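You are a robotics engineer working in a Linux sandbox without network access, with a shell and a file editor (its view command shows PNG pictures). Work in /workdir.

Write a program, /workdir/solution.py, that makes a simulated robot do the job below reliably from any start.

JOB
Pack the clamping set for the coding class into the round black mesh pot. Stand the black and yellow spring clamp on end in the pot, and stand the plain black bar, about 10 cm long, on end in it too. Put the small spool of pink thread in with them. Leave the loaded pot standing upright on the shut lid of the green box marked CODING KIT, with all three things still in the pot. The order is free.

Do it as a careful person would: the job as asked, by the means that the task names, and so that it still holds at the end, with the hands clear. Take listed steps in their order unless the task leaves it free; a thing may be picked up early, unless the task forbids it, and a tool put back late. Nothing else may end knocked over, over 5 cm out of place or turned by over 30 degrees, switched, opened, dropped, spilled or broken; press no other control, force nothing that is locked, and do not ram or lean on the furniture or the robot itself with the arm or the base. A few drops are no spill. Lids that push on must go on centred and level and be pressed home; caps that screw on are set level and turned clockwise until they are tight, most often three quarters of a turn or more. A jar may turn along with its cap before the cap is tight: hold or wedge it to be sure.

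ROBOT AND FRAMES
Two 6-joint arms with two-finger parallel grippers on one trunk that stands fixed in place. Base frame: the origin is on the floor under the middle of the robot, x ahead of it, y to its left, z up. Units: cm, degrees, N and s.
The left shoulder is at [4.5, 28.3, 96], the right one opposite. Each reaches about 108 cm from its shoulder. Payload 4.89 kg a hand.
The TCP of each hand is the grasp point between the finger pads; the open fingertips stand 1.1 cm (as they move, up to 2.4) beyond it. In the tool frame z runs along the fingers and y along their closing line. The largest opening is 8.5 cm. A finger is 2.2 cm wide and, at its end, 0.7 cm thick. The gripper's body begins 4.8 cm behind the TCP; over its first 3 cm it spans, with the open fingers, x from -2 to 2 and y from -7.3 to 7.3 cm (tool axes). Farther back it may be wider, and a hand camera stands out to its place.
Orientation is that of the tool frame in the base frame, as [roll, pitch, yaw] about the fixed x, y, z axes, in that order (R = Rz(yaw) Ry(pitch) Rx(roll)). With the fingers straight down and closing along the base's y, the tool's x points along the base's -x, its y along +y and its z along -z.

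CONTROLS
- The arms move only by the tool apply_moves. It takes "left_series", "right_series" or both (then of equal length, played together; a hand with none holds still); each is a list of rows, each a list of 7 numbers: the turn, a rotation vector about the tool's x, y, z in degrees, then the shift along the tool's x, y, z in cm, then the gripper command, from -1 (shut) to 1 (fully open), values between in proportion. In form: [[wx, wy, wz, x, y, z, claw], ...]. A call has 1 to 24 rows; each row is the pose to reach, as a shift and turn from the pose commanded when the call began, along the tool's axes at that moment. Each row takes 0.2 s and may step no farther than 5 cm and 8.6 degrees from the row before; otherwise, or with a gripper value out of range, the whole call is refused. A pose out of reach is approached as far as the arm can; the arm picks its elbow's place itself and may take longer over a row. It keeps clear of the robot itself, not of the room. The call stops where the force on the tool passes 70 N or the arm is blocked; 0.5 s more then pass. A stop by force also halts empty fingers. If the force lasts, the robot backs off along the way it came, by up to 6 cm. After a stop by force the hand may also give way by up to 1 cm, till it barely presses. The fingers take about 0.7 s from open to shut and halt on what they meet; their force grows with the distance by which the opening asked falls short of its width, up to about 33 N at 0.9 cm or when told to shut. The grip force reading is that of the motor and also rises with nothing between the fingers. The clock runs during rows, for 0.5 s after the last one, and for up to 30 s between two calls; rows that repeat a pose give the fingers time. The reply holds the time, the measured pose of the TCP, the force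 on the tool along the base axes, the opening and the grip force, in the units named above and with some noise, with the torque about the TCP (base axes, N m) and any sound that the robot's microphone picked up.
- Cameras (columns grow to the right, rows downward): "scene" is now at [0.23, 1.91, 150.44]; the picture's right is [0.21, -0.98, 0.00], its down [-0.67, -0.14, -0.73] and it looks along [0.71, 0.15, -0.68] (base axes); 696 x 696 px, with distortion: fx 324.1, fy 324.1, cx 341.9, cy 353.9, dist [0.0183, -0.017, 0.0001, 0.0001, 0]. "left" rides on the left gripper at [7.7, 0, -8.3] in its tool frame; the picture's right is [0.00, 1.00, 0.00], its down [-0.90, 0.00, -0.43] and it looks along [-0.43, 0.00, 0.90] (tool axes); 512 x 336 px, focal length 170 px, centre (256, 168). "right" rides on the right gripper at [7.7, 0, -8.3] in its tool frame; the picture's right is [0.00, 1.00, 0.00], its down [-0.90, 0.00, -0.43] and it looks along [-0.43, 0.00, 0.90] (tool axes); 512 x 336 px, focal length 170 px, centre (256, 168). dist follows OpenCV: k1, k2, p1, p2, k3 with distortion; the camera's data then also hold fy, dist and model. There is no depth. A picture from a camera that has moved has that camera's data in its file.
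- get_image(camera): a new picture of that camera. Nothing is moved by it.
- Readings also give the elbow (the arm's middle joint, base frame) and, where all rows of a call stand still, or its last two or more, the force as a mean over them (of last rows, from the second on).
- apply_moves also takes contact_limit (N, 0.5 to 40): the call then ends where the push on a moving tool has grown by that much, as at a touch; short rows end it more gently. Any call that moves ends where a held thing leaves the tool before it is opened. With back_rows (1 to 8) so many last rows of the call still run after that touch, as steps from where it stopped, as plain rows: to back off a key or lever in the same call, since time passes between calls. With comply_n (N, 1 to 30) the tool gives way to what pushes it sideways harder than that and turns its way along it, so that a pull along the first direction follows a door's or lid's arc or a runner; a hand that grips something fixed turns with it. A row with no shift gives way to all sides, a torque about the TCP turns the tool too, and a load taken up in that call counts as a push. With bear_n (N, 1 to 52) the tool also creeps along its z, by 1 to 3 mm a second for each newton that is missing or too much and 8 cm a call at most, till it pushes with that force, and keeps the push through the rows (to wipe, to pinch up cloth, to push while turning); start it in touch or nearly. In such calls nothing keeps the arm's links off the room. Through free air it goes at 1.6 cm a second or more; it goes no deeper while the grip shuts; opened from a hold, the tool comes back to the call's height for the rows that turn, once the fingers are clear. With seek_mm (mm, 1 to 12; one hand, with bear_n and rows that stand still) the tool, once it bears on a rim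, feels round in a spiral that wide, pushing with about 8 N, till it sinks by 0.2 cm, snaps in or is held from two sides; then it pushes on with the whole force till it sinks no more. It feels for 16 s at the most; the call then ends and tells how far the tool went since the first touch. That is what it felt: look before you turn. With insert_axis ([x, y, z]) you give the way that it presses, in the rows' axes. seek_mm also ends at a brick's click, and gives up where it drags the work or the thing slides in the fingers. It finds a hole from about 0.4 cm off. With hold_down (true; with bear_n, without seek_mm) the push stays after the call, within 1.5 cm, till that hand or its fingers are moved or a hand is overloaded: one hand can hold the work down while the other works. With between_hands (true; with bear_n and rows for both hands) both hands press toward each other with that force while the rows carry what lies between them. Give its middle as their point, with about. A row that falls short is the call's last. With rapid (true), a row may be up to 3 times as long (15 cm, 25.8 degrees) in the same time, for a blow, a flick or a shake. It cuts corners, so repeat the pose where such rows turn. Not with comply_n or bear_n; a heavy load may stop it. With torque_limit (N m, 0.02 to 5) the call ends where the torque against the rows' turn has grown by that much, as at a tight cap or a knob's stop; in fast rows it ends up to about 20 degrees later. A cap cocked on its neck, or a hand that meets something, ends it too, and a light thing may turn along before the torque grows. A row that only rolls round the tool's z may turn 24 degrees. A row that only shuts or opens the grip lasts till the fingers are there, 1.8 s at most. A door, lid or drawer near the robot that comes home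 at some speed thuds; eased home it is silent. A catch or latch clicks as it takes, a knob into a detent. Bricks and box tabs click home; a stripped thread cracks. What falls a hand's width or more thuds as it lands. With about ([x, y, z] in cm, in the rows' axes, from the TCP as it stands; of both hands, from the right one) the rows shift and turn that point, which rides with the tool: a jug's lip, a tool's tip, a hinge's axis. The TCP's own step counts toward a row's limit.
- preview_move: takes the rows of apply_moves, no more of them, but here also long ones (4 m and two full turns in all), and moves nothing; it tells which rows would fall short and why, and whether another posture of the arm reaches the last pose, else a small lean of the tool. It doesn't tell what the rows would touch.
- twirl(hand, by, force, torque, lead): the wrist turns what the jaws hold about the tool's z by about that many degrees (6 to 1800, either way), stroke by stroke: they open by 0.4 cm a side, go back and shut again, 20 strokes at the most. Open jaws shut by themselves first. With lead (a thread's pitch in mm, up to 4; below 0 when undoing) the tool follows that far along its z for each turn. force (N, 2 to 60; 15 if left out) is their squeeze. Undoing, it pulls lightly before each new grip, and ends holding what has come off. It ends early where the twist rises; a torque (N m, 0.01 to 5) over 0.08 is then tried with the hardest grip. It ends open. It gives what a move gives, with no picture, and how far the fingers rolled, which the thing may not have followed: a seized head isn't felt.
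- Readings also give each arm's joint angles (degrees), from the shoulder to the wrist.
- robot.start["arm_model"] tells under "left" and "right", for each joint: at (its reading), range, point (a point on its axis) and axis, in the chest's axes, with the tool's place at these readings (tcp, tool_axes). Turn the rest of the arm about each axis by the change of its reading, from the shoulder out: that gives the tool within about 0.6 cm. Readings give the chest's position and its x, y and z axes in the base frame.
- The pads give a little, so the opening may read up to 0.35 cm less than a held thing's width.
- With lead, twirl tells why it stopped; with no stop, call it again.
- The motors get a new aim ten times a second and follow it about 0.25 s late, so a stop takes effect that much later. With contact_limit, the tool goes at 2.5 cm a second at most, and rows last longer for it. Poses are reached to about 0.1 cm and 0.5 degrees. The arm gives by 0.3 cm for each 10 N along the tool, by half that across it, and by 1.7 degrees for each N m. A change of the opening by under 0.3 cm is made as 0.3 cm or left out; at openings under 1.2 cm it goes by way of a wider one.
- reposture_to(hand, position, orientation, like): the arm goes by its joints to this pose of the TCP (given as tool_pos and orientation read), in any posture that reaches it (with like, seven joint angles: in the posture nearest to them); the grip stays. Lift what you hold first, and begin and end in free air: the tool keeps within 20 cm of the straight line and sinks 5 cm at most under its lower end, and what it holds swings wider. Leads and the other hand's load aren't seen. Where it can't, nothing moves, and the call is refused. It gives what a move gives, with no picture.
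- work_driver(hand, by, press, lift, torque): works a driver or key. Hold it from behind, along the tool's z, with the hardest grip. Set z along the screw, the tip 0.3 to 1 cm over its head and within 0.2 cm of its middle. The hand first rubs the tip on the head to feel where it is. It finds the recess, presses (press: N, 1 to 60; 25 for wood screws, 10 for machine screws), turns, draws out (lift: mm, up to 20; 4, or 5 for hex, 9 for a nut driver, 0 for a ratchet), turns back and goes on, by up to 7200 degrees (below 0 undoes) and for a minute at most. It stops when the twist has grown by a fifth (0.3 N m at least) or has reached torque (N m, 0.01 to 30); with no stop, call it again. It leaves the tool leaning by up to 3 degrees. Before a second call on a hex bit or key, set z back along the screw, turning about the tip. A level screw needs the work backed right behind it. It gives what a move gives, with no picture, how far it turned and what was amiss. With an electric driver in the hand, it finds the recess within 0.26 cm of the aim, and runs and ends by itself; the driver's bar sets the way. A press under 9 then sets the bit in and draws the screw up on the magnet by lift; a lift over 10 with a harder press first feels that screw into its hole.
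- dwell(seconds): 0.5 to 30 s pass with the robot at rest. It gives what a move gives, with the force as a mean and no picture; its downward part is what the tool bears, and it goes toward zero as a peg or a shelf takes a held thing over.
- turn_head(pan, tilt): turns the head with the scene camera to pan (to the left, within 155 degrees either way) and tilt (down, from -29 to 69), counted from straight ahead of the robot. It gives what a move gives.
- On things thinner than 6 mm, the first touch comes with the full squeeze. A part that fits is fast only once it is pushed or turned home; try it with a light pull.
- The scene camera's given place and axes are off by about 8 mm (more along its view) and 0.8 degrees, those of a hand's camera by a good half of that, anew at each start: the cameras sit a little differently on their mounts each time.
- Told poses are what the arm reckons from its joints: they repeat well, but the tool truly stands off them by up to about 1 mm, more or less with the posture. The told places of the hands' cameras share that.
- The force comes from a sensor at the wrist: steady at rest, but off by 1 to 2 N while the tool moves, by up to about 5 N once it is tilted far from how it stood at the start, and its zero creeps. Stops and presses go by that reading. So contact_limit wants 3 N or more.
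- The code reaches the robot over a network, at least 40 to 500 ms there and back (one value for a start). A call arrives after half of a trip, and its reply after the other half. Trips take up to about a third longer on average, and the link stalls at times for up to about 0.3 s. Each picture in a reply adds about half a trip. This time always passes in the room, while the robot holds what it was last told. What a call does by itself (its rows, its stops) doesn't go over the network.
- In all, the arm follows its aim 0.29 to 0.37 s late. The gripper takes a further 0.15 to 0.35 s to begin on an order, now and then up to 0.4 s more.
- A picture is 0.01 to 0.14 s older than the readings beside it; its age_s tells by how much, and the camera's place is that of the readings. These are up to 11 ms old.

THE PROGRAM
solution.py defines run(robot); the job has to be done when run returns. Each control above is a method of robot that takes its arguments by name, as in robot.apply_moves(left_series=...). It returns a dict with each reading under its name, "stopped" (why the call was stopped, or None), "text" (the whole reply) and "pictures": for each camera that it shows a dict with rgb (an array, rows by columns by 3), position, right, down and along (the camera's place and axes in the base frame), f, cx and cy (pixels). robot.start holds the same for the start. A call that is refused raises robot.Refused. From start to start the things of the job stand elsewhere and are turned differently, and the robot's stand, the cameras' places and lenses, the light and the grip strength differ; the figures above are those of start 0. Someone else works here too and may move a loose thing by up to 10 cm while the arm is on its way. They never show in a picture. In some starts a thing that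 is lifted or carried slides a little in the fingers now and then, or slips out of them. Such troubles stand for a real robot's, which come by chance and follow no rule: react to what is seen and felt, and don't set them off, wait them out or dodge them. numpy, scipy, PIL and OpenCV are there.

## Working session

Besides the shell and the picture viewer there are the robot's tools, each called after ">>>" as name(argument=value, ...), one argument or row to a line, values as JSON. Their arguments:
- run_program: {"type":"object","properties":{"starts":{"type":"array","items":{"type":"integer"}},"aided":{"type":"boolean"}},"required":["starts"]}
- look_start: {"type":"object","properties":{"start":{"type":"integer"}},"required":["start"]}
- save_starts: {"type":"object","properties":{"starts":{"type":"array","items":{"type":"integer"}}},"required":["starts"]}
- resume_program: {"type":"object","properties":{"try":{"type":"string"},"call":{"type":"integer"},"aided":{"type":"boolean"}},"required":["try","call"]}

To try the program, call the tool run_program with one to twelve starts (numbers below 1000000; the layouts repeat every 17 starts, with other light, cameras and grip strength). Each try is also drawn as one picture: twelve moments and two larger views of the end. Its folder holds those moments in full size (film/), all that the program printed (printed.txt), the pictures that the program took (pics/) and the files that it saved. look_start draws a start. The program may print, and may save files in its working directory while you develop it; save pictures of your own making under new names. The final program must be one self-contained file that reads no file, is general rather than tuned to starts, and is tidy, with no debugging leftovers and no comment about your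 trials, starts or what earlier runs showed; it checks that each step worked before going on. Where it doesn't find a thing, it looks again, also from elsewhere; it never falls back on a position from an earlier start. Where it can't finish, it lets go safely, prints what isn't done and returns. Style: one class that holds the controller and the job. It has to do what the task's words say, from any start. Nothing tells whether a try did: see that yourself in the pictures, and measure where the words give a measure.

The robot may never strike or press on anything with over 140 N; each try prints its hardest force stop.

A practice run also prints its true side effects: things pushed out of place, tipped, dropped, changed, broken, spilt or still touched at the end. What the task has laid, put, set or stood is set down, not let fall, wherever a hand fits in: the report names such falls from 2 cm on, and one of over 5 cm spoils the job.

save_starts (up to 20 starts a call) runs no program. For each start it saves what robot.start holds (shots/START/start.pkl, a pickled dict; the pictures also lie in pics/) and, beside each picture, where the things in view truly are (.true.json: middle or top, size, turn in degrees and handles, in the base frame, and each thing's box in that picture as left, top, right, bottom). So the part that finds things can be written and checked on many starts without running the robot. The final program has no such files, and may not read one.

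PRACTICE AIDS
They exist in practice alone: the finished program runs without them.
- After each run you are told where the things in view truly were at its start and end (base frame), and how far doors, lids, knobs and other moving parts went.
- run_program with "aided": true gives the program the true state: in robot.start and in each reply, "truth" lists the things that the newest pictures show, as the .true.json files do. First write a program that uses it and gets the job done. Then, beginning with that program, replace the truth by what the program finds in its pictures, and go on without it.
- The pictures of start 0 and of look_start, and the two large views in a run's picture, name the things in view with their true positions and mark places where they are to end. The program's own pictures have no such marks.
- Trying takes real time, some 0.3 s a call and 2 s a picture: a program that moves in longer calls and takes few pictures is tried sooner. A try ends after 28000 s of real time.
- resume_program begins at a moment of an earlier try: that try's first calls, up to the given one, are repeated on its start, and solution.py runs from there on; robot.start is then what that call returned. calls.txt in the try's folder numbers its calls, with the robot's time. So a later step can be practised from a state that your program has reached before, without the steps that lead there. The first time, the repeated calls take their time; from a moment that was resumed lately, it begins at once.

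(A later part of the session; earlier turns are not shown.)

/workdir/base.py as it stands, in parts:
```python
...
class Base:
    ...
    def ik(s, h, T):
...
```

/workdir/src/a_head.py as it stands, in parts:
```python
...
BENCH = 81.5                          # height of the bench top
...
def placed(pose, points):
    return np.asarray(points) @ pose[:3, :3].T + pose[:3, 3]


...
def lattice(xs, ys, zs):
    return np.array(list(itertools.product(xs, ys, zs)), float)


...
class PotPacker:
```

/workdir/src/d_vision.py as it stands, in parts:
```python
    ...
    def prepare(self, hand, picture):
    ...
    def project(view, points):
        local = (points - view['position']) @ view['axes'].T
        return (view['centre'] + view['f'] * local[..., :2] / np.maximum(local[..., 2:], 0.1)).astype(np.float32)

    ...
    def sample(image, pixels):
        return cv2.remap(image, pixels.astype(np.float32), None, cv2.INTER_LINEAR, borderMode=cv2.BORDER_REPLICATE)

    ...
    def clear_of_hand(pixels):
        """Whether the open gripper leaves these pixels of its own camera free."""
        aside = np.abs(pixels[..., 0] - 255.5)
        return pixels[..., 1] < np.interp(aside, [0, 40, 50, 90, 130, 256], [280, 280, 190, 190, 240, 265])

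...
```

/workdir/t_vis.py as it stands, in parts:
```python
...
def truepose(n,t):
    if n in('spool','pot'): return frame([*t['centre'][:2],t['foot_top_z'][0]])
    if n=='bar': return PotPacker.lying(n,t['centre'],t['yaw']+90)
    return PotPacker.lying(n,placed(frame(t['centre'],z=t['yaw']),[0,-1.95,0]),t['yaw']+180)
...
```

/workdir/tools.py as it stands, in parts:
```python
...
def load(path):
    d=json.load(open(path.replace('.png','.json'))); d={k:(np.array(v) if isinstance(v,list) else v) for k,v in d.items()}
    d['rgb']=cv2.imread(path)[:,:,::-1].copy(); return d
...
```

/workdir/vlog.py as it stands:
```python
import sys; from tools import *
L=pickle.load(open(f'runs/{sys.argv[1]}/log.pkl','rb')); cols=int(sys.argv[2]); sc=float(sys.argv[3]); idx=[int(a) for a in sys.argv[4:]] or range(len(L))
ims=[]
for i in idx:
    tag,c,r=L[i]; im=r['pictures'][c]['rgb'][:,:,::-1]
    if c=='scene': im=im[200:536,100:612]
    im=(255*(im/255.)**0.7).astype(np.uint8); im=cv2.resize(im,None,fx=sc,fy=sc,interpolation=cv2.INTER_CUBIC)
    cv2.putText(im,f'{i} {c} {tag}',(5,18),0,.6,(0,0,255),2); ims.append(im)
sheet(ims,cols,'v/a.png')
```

View /workdir/v/a.png

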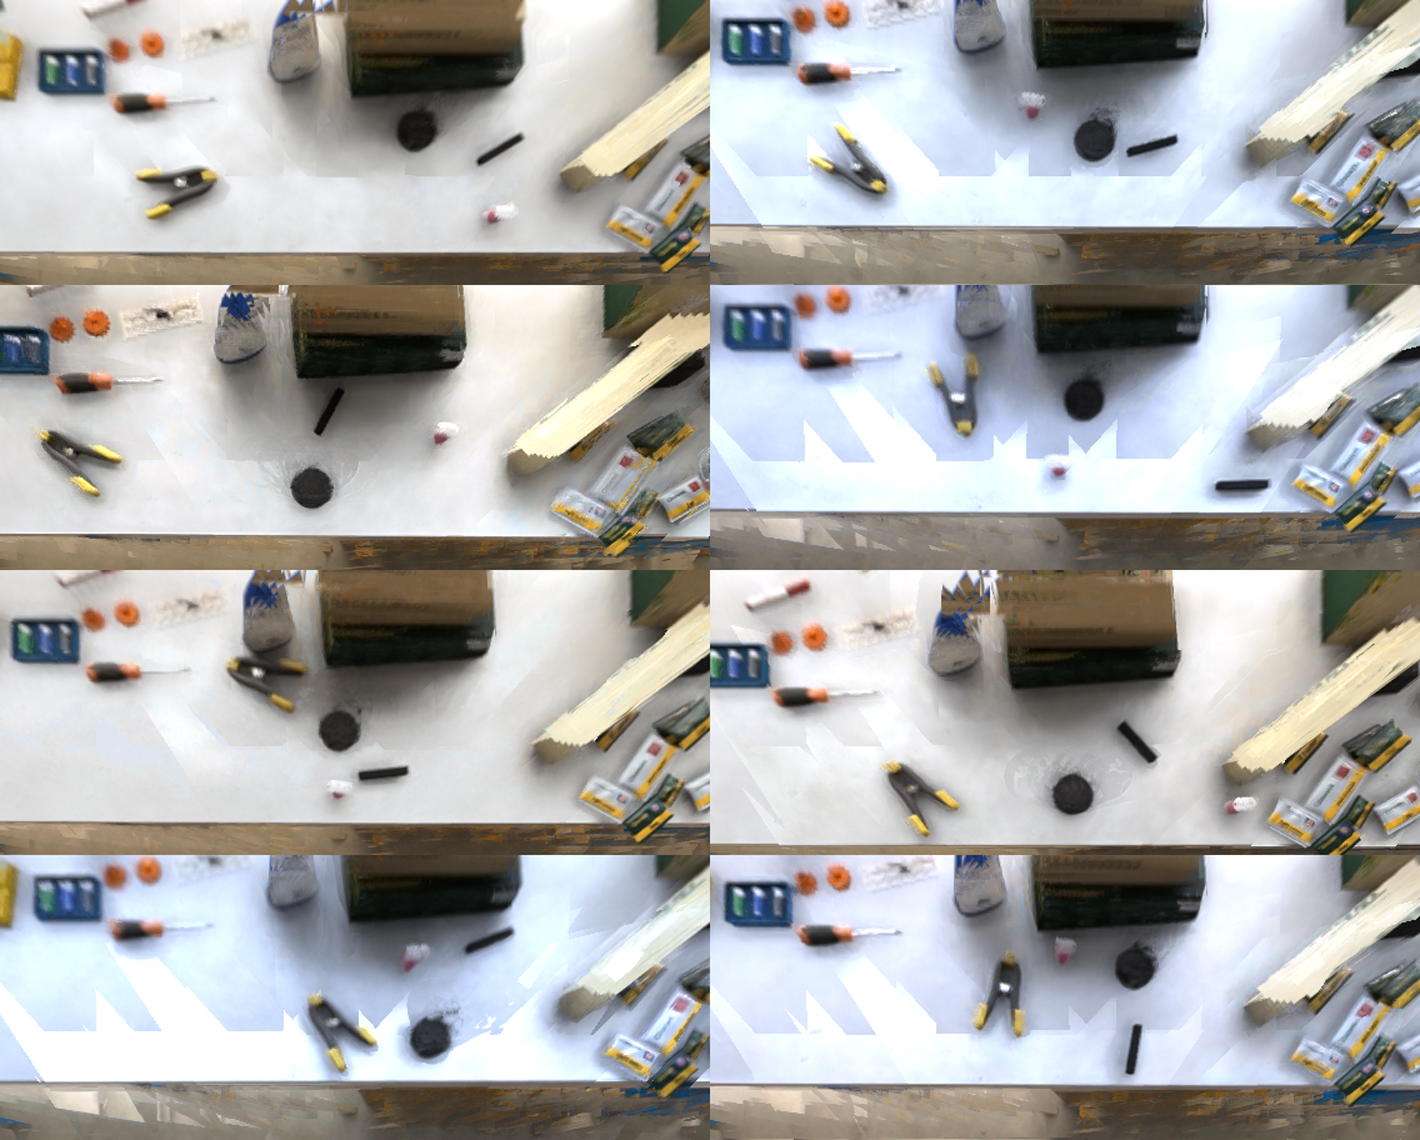

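```bash
cd /workdir && cat > t_col.py <<'EOF'
from t_vis import *
np.set_printoptions(precision=2,suppress=True,linewidth=170)
for d in sorted(glob.glob('runs/007_*')):
    L=pickle.load(open(d+'/log.pkl','rb')); j=PotPacker(); T={}
    for t,c,r in L: T.update({x['name']:x for x in r['truth']})
    rows=[];sp=[];ye=[]
    for t,c,r in L:
        v=j.prepare(c,r['pictures'][c]); rgb=v['rgb'].astype(np.float32)
        px=j.project(v,lattice(np.arange(54,70,2),np.arange(-26,60,3),[BENCH])); px=px[(abs(px[:,0]-256)<200)&(px[:,1]>0)&j.clear_of_hand(px)]
        s=j.sample(rgb,px[None])[0]; g=s.mean(1); b=np.median(s[g>np.median(g)],0); rows.append(b)
        for P,o in (([*T['thread spool']['centre'][:2],83.0],sp),(placed(truepose('clamp',T['spring clamp']),[0,4.05,13]),ye)):
            p=j.project(v,np.array([P]))
            if abs(p[0,0]-256)<240 and p[0,1]>3 and j.clear_of_hand(p)[0]:
                w=cv2.getRectSubPix(rgb,(7,7),tuple(map(float,p[0]))).reshape(-1,3)/b
                k=np.argsort(-(w[:,0]-w[:,1 if o is sp else 2]))[:6]; o.append(w[k].mean(0))
    rows=np.array(rows)
    print(d[-7:],'lvl',rows.mean(1).astype(int),'r/g',(rows[:,0]/rows[:,1])[[0,4,8,9,11,12,14]],'b/g',(rows[:,2]/rows[:,1])[[0,4,8,9,11,12,14]])
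    print('     spool',np.median(sp,0),np.std(np.array(sp)/np.array(sp)[:,:1],0),'yellow',np.median(ye,0))
EOF
python3 t_col.py
```

```text
start18 lvl [189 196 178 199 198 177 187 169 186 213 203 210 240 238 210] r/g [1.03 1.04 1.04 1.03 1.02 1.02 1.02] b/g [0.92 0.93 0.93 0.94 0.94 0.96 0.95]
     spool [0.79 0.46 0.53] [0.   0.12 0.09] yellow [1.04 0.91 0.42]
start19 lvl [144 153 173 161 154 168 157 164 158 172 166 160 204 193 196] r/g [0.98 0.98 0.98 0.97 0.98 1.01 1.01] b/g [0.98 0.98 0.98 0.99 0.99 0.99 0.98]
     spool [0.47 0.26 0.29] [0.   0.03 0.02] yellow [1.23 1.05 0.5 ]
start21 lvl [183 178 178 175 185 171 174 157 172 179 186 189 204 200 204] r/g [1.02 1.02 1.01 1.01 1.02 1.   1.01] b/g [0.92 0.91 0.91 0.92 0.93 0.96 0.95]
     spool [0.5  0.28 0.33] [0.   0.02 0.02] yellow [1.14 1.01 0.46]
start23 lvl [173 185 195 156 170 167 169 180 177 185 181 179 215 207 198] r/g [0.98 0.98 0.97 0.98 0.98 0.94 0.94] b/g [1.03 1.03 1.03 1.04 1.03 1.04 1.04]
     spool [0.6  0.39 0.42] [0.   0.06 0.04] yellow [0.92 0.77 0.45]
start24 lvl [223 210 222 201 197 219 229 208 194 205 251 209 218 228 221] r/g [1.03 1.04 1.03 1.03 1.03 1.02 1.03] b/g [0.95 0.95 0.95 0.96 0.96 0.96 0.96]
     spool [0.59 0.37 0.41] [0.   0.12 0.09] yellow [0.64 0.54 0.31]
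start26 lvl [162 163 146 147 153 168 176 178 163 172 164 169 197 181 189] r/g [1.05 1.06 1.05 1.05 1.04 1.03 1.03] b/g [0.91 0.89 0.89 0.92 0.92 0.92 0.92]
     spool [0.71 0.42 0.5 ] [0.   0.16 0.11] yellow [1.11 0.95 0.42]
start29 lvl [175 169 183 182 169 165 170 190 160 203 198 193 186 188 182] r/g [1.04 1.04 1.04 1.03 1.03 1.04 1.05] b/g [0.96 0.95 0.96 0.96 0.97 0.96 0.96]
     spool [0.46 0.26 0.29] [0.   0.04 0.03] yellow [0.92 0.79 0.42]
start32 lvl [181 180 173 190 180 169 160 181 172 201 175 197 186 193 175] r/g [1.   0.99 0.99 1.   0.99 0.95 0.95] b/g [0.95 0.94 0.94 0.96 0.96 0.97 0.97]
     spool [0.51 0.27 0.3 ] [0.   0.02 0.04] yellow [0.96 0.8  0.38]
```

```bash
cd /workdir && python3 vlog.py 004_start0 3 0.9 2 4 5 6 8 10 12 13 15 && cp v/a.png v/b.png && python3 vlog.py 003_start0 3 0.9 3 6 10
```

```text
(no output)
```

View /workdir/v/b.png

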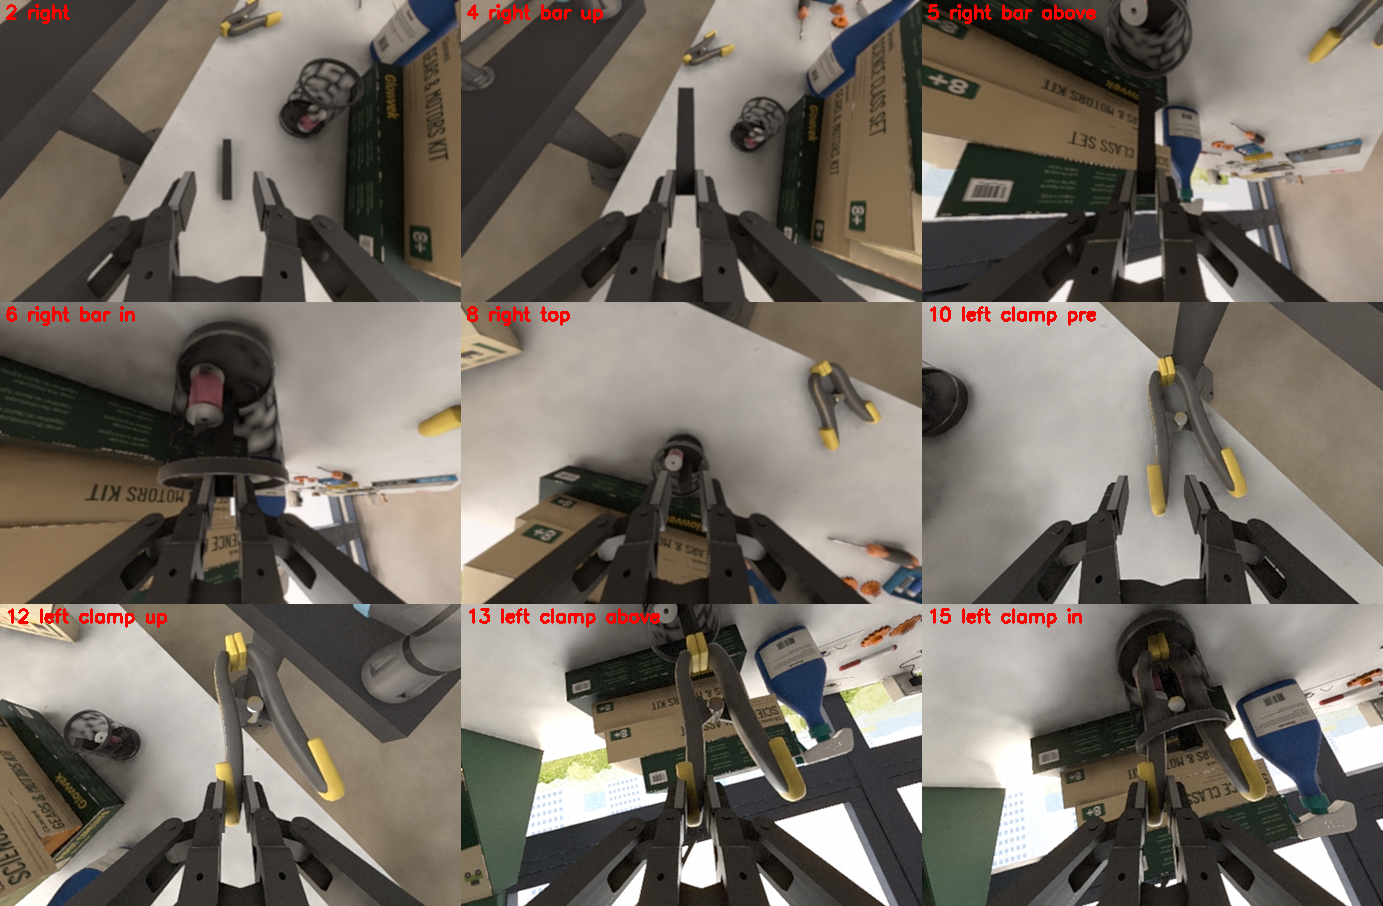

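View /workdir/v/a.png

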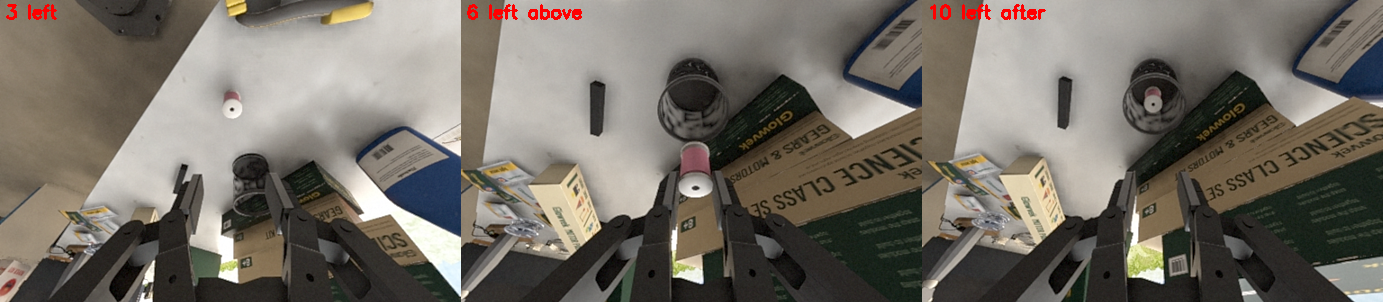

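```bash
cd /workdir && cat > src/a_head.py <<'EOF'
"""Pack a spool, a bar and a spring clamp into a mesh pot, and stand the pot on the kit box.

Lengths are in cm and angles in degrees. Poses are 4 x 4 matrices in the base frame.
Each thing's own frame has its origin at its foot and its z up along it as it stands; a hand
that stands it somewhere comes from its -x side. A thing that lies has that side up.
"""
import itertools

import cv2
import numpy as np
from scipy import ndimage
from scipy.spatial.distance import cdist
from scipy.spatial.transform import Rotation

SIDE = {'left': 1, 'right': -1}
UP = np.array([0., 0., 1.])

BENCH = 81.5                          # height of the bench top
MAP_CORNER = np.array([10., -70.])    # the map of the bench, in cells of 1 cm
MAP_SHAPE = (110, 170)
FLAT = 5.                             # what is lower than this on the bench is passed over, not round

POT_RADIUS, POT_HEIGHT, POT_BORE, POT_FLOOR = 4.0, 9.8, 3.7, 0.4
LENGTH = {'spool': 4.3, 'bar': 10.0, 'clamp': 15.2, 'pot': POT_HEIGHT}
HALF_DEPTH = {'spool': 1.4, 'bar': 0.9, 'clamp': 1.2, 'pot': POT_RADIUS}
WIDTH = {'spool': 2.8, 'bar': 1.6, 'clamp': 1.5, 'pot': 7.75}    # between the jaws
OPEN = 8.5
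FINGERTIP = 2.4                       # beyond the TCP, with the jaws on a slim thing
REACH_IN = 4.0                        # so far the fingertips get into the pot with the spool between them

SHOULDER, UPPER_ARM, FOREARM, WRIST_OUT, WRIST_ASIDE, HAND = (6, 42, 96), 42.5, 39.2, 10., 13.4, 24.2
JOINT_RANGES = np.array([(-165, 165), (-90, 108), (12, 158), (-60, 265), (12, 165), (-170, 170)])


def frame(position=(0, 0, 0), **turns):
    """A pose at position, turned about its own axes in the order given."""
    pose = np.eye(4)
    for axis, angle in turns.items():
        i, j = {'x': (1, 2), 'y': (2, 0), 'z': (0, 1)}[axis]
        turn = np.eye(4)
        turn[i, i] = turn[j, j] = np.cos(np.radians(angle))
        turn[j, i] = np.sin(np.radians(angle))
        turn[i, j] = -turn[j, i]
        pose = pose @ turn
    pose[:3, 3] = position
    return pose


def tool(position, heading=0., tilt=0.):
    """The fingers point down, swung toward heading by tilt, with the camera behind them."""
    return frame(position, z=heading, y=180 - tilt)


def shifted(pose, offset):
    return frame(offset) @ pose


def placed(pose, points):
    """Points, or spheres with their radius in a fourth column, taken out of the frame pose."""
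    points = np.array(points, float)
    points[..., :3] = points[..., :3] @ pose[:3, :3].T + pose[:3, 3]
    return points


def apart(first, second):
    """The distance and the angle between two poses."""
    cosine = (np.sum(first[:3, :3] * second[:3, :3]) - 1) / 2
    return np.linalg.norm(first[:3, 3] - second[:3, 3]), np.degrees(np.arccos(np.clip(cosine, -1, 1)))


def toward(heading):
    return np.array([np.cos(np.radians(heading)), np.sin(np.radians(heading)), 0.])


def bearing(vector):
    return np.degrees(np.arctan2(vector[1], vector[0]))


def ring(radius, *heights, count=32):
    return np.array([radius * toward(a) + z * UP for z in heights for a in np.arange(count) * 360 / count])


def lattice(*axes):
    return np.array(list(itertools.product(*axes)), float)


def mirrored(*spheres):
    return np.vstack([spheres, np.multiply(spheres, [1, -1, 1, 1])])


def sleeve(side):
    """The yellow sleeve on one of the clamp's handles."""
    sections = ((10.85, 1.15, 3.15, 3.85), (14.3, 1.1, 3.75, 4.5), (14.9, 0.8, 3.85, 4.55), (15.2, 0.35, 4.0, 4.5))
    return np.vstack([lattice((-half, half), (side * inner, side * outer), [z]) for z, half, inner, outer in sections])


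def pad(side, thickness, root):
    """As much of a pad of the open gripper as lies before root, with its rounded tip."""
    sections = ((root, 1.1), (0.65, 1.1), (0.87, 1.04), (1.04, 0.87), (1.1, 0.65))
    faces = side * OPEN / 2, side * (OPEN / 2 + thickness)
    return np.vstack([lattice((-half, half), faces, [z]) for z, half in sections])


def low_grip(name, height, tilt, aside=0., splay=0.):
    """The tool in a thing's frame, with the fingertips just clear of the bench while the thing lies."""
    depth = HALF_DEPTH[name] - 0.25 - 1.1 * np.cos(np.radians(tilt))
    return frame([depth, aside, height], x=splay) @ tool([0, 0, 0], 0, tilt) @ frame([0, 0, -FINGERTIP])


# The convex parts by whose outlines a thing is measured, each with the tone that marks it.
OUTLINES = {
    'spool': [('pink', ring(1.25, 0.35, 3.95)), ('light', ring(1.4, 4.0, 4.3)), ('dark', ring(0.3, 4.3, count=12))],
    'bar': [('dark', lattice((-0.9, 0.9), (-0.8, 0.8), (0, 10)))],
    'clamp': [('yellow', lattice((-1.1, 1.1), (-0.8, 0.8), (0, 2.15))), ('yellow', sleeve(1)), ('yellow', sleeve(-1))],
    'pot': [('dark', ring(POT_RADIUS, 9.3, 9.75)), ('dark', ring(3.93, 0.05, 1.1))],
    'pads': [('dark', pad(side, *part)) for side in (1, -1) for part in ((0.75, 0.2), (0.1, -2.65))],
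}

# Spheres (x, y, z, radius) that fill each thing, and the robot's trunk and the rigid part of a hand.
BODIES = {
    'spool': lattice([0], [0], (1.4, 2.9), [1.7]),
    'bar': lattice([0], [0], (1, 3, 5, 7, 9), [1.2]),
    'clamp': mirrored(*[(0, y, z, 1.3) for y, z in ((0, 1), (0.9, 3.5), (1.3, 6), (1.9, 9), (3.2, 12), (3.7, 14.3))]),
    'pot': np.c_[ring(2.9, 1.2, 4, 6.5, 8.8, count=10), np.full(40, 1.2)],
    'trunk': np.vstack([lattice([0], [0], range(70, 151, 10), [13]), lattice([5], (-42, -28, 28, 42), [96], [8])]),
    'hand': np.array([(0, 5, -7, 2.1), (0, -5, -7, 2.1), (8.3, 0, -9.8, 2.1), (5, 0, -11, 2), (-4.3, 0, -10.5, 2.2),
                      (0, 0, -9, 3.9), (0, 0, -12.5, 3.9), (0, 0, -16, 4), (0, 0, -20, 4.4), (0, 0, -25, 5)]),
}

# The tool in each thing's frame, the best ways first.
GRIPS = {
    'spool': [tool([-0.4, 0, 3.5], 0, 16) @ frame([0, 0, -FINGERTIP])],
    'bar': [low_grip('bar', height, tilt) for height, tilt in ((8.2, 46), (8.4, 54), (8.7, 62))],
    'clamp': [low_grip('clamp', 12.3, tilt, 3.55 * side, -12 * side) for tilt in (55, 48, 63, 71) for side in (1, -1)],
    'pot': [tool([0.2, 0, 7.7], 0, 58)],
}


class Setback(Exception):
    """A step did not work out and has to be tried anew."""


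class PotPacker:

    def __init__(self, robot):
        self.robot = robot
        self.state = robot.start
        self.aim = {hand: self.measured(hand) for hand in SIDE}
        self.opening = dict.fromkeys(SIDE, OPEN)
        self.mount_error = {hand: np.zeros(3) for hand in SIDE}
        self.white_gain = {hand: np.ones(3, np.float32) for hand in SIDE}
        self.heights = None      # of all that stays on the bench
        self.room = None         # the distance from that, cell by cell
        self.lid = None          # the middle of the kit box's lid
        self.things = {}         # poses of the pot and of what still lies about
        self.packed = {}         # poses of what is in the pot, from the pot's foot
        self.hand = None         # the hand at work
        self.load = None         # the name of what it holds
        self.hold = None         # the pose of that in the tool's frame
EOF
cat > src/b_arm.py <<'EOF'

    # ------------------------------------------------------------------ the arms

    @staticmethod
    def joints(hand, pose):
        """The arm's six angles for a pose of the tool, or None if that is out of easy reach."""
        side, along = SIDE[hand], pose[:3, 2]
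        wrist = pose[:3, 3] - HAND * along - np.multiply(SHOULDER, [1, side, 1])
        if np.hypot(*wrist[:2]) < 1.5 * WRIST_ASIDE:
            return None
        pan = np.arctan2(wrist[1], wrist[0]) + np.arcsin(side * WRIST_ASIDE / np.hypot(*wrist[:2]))
        out, aside = np.array([np.cos(pan), np.sin(pan), 0]), np.array([-np.sin(pan), np.cos(pan), 0])
        dip = np.arctan2(-along @ out, -along[2])
        link = np.cos(dip) * out - np.sin(dip) * UP
        x, z = (wrist - WRIST_OUT * link) @ out, (wrist - WRIST_OUT * link)[2]
        cosine = (x * x + z * z - UPPER_ARM ** 2 - FOREARM ** 2) / (2 * UPPER_ARM * FOREARM)
        if abs(cosine) > 1:
            return None
        elbow = np.arccos(cosine)
        lift = np.arctan2(x, z) - np.arctan2(FOREARM * np.sin(elbow), UPPER_ARM + FOREARM * cosine)
        roll = -side * np.arctan2(link @ pose[:3, 1], -link @ pose[:3, 0])
        swing = np.pi / 2 + side * np.arcsin(np.clip(along @ aside, -1, 1))
        angles = np.degrees([-side * pan, lift, elbow, lift + elbow - dip, swing, roll])
        return angles if ((angles > JOINT_RANGES[:, 0]) & (angles < JOINT_RANGES[:, 1])).all() else None

    @staticmethod
    def links(hand, angles):
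        """The pose of the tool at these angles, and spheres that fill the forearm and the wrist."""
        side = SIDE[hand]
        elbow = frame(np.multiply(SHOULDER, [1, side, 1]), z=-side * angles[0], y=angles[1]) \
            @ frame([0, 0, UPPER_ARM], y=angles[2])
        wrist = elbow @ frame([0, 0, FOREARM], y=-angles[3])
        flange = wrist @ frame([WRIST_OUT, -WRIST_ASIDE * side, 0], x=side * (angles[4] - 90), y=180, z=-side * angles[5])
        forearm = placed(elbow, lattice([0], [0], FOREARM - np.arange(0, 31, 6), [5.5]))
        housings = placed(wrist, [(0, -7 * side, 0, 4.6), *[(x, -WRIST_ASIDE * side, 0, 4.6) for x in (-2, 4)]])
        return flange @ frame([0, 0, HAND]), np.vstack([forearm, housings])

    def body(self, hand, angles, opening):
        """Spheres that fill an arm, the fingertips' eight first."""
        pose, arm = self.links(hand, angles)
        half = opening / 2
        tips = mirrored(*lattice((-0.55, 0.55), [half + 0.4], (1.7 - half / 4, 0.3 - half / 4), [0.6]))
        fingers = mirrored((0, half + 0.9, -2.2, 1.4), (0, half / 2 + 2.8, -4.5, 1.9))
        return np.vstack([placed(pose, np.vstack([tips, fingers, BODIES['hand']])), arm])

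    def obstacles(self, hand, but=()):
        """Spheres that fill the trunk, the other arm and the things of the job."""
        other = self.other(hand)
        poses = dict(self.things, **{name: self.things['pot'] @ pose for name, pose in self.packed.items()})
        parked = self.joints(other, self.rest(other))
        return np.vstack([BODIES['trunk'], self.body(other, parked, OPEN),
                          *[placed(pose, BODIES[name]) for name, pose in poses.items() if name not in but]])

    def clearance(self, hand, pose, obstacles, opening=OPEN, load=None, cruising=False):
        """The least distance of the arm and its load from anything, with the tool at pose."""
        angles = self.joints(hand, pose)
        if angles is None:
            return -np.inf
        body = self.body(hand, angles, opening)
        floor = body[12:, 2] - body[12:, 3] - BENCH
        if load is not None:
            body = np.vstack([body, placed(pose, load)])
        if cruising:
            floor = body[:, 2] - body[:, 3] - BENCH - FLAT
        room = (cdist(body[:, :3], obstacles[:, :3]) - obstacles[:, 3]).min(1)
        if self.room is not None:
            cells = (body[:, :3] - [*MAP_CORNER, BENCH]).T
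            room = np.minimum(room, ndimage.map_coordinates(self.room, cells, order=1, mode='nearest'))
        return min((room - body[:, 3]).min(), floor.min())

    @staticmethod
    def other(hand):
        return 'right' if hand == 'left' else 'left'

    @staticmethod
    def rest(hand):
        return tool([30, 52 * SIDE[hand], 122])

    def measured(self, hand):
        pose = frame(self.state[hand + '_tool_pos'])
        pose[:3, :3] = Rotation.from_euler('xyz', self.state[hand + '_orientation'], degrees=True).as_matrix()
        return pose

    # ------------------------------------------------------------------ motion

    def play(self, poses, **options):
        """Take the hand at work through poses. Returns whether it got there without a stop."""
        hand = self.hand
        claw = float(np.clip(2 * self.opening[hand] / OPEN - 1, -1, 1))
        for first in range(0, len(poses), 24):
            part = poses[first:first + 24]
            steps = np.linalg.inv(self.aim[hand]) @ np.array(part)
            turns = Rotation.from_matrix(steps[:, :3, :3]).as_rotvec(degrees=True)
            rows = np.c_[turns, steps[:, :3, 3], np.full(len(part), claw)]
            self.state = self.robot.apply_moves(**{hand + '_series': rows.tolist()}, **options)
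            self.aim[hand] = part[-1]
            if self.state['stopped'] or np.any(np.greater(apart(self.measured(hand), part[-1]), (0.6, 3))):
                self.aim[hand] = self.measured(hand)
                return False
        return True

    @staticmethod
    def straight(start, goal, step):
        """Poses on the straight way to goal, at most step apart."""
        distance, angle = apart(start, goal)
        turn = Rotation.from_matrix(start[:3, :3].T @ goal[:3, :3]).as_rotvec()
        count = int(max(distance / step, angle / min(7, 3 * step))) + 1
        poses = []
        for share in np.arange(1, count + 1) / count:
            poses.append(frame(start[:3, 3] + share * (goal - start)[:3, 3]))
            poses[-1][:3, :3] = start[:3, :3] @ Rotation.from_rotvec(share * turn).as_matrix()
        return poses

    def move(self, *goals, step=2.):
        """Go straight from goal to goal."""
        starts = (self.aim[self.hand], *goals)
        if not self.play([pose for start, goal in zip(starts, goals) for pose in self.straight(start, goal, step)]):
            raise Setback('a move was cut short')

    def feel(self, goal, step=0.5, force=4.):
        """Go toward goal till something is touched. Returns how far short of it that was."""
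        self.play(self.straight(self.aim[self.hand], goal, step), contact_limit=force)
        return apart(self.aim[self.hand], goal)[0]

    def jaws(self, opening):
        self.opening[self.hand] = opening
        self.play([self.aim[self.hand]])
        return self.state[self.hand + '_opening']

    def carried(self):
        return placed(self.hold, BODIES[self.load]) if self.load else None

    def route(self, goal):
        """Poses that take the hand at work to goal, bowed up and back as far as is needed to keep clear."""
        hand = self.hand
        first, last = self.joints(hand, self.aim[hand]), self.joints(hand, goal)
        if first is None or last is None:
            raise Setback('a place is out of reach')
        obstacles, load = self.obstacles(hand), self.carried()
        halfway = self.links(hand, (first + last) / 2)[0]
        share = np.linspace(0, 1, 31)[:, None]
        ways = []
        for back, up in ((0, 0), (0, 5), (5, 5), (0, 12), (10, 10), (0, 20), (10, 20), (20, 10), (-8, 14), (15, 30)):
            via = self.joints(hand, shifted(halfway, [-back, 0, up]))
            if via is None:
                continue
            angles = first + share * (last - first) + 4 * share * (1 - share) * (via - (first + last) / 2)
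            poses = [self.links(hand, row)[0] for row in angles]
            room = [self.clearance(hand, pose, obstacles, self.opening[hand], load, True) for pose in poses]
            wanted = np.minimum(3, np.minimum(room[0] + 8 * share[:, 0], room[-1] + 8 * share[::-1, 0]))
            ways.append((np.min(room - wanted), min(room[1:]) - min(room[0], room[-1], 0.7), angles, poses))
            if ways[-1][0] > -0.2:
                break
        _, spare, angles, poses = max(ways, key=lambda way: way[0], default=(0, -1, None, None))
        if spare < -0.2:
            raise Setback('there is no free way')
        limits = (3, 6) if self.load else (4.2, 7.2)
        effort = np.cumsum([0] + [np.max(np.divide(apart(a, b), limits)) + 1e-6 for a, b in zip(poses, poses[1:])])
        marks = np.linspace(0, effort[-1], int(effort[-1]) + 2)[1:]
        return [self.links(hand, [np.interp(mark, effort, joint) for joint in angles.T])[0] for mark in marks]

    def travel(self, goal):
        if not self.play(self.route(goal)):
            raise Setback('a move was cut short')

    def use(self, hand):
        """Make this the hand at work, with the other one out of its way."""
        other = self.other(hand)
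        if apart(self.aim[other], self.rest(other))[0] > 1:
            self.hand = other
            self.travel(self.rest(other))
        self.hand = hand
EOF
python3 - <<'EOF'
import os; os.chdir('/workdir')
exec(open('src/a_head.py').read()+open('src/b_arm.py').read())
import importlib.util,sys
ns={}; exec(open('base.py').read(),ns)
rng=np.random.default_rng(0); n=0;e=0
for i in range(500):
    h=['left','right'][i%2]; T=tool([rng.uniform(45,75),rng.uniform(-30,30),rng.uniform(85,120)],rng.uniform(-180,180),rng.uniform(0,60))
    q=PotPacker.joints(h,T)
    if q is not None: n+=1; e=max(e,abs(PotPacker.links(h,q)[0]-T).max(),abs(ns['Base'].ik(None,h,T)-q).max())
print(n,e)
for k in GRIPS: print(k,[np.round(placed(g,[0,0,FINGERTIP]),2).tolist() for g in GRIPS[k]][:3])
print(GRIPS['clamp'][0].round(2))
print((frame([0,0,15.2],y=-90,x=180)).round(1))
EOF
```

```text
363 4.263256414560601e-14
spool [[-0.4, 0.0, 3.5]]
bar [[-0.11, 0.0, 8.2], [0.0, 0.0, 8.4], [0.13, 0.0, 8.7]]
clamp [[0.32, 3.55, 12.3], [0.32, -3.55, 12.3], [0.21, 3.55, 12.3]]
pot [[2.24, 0.0, 6.43]]
[[-0.57  0.    0.82 -1.65]
 [-0.17  0.98 -0.12  3.84]
 [-0.8  -0.21 -0.56 13.65]
 [ 0.    0.    0.    1.  ]]
[[ 0.  -0.   1.   0. ]
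 [ 0.  -1.  -0.   0. ]
 [ 1.   0.  -0.  15.2]
 [ 0.   0.   0.   1. ]]
```

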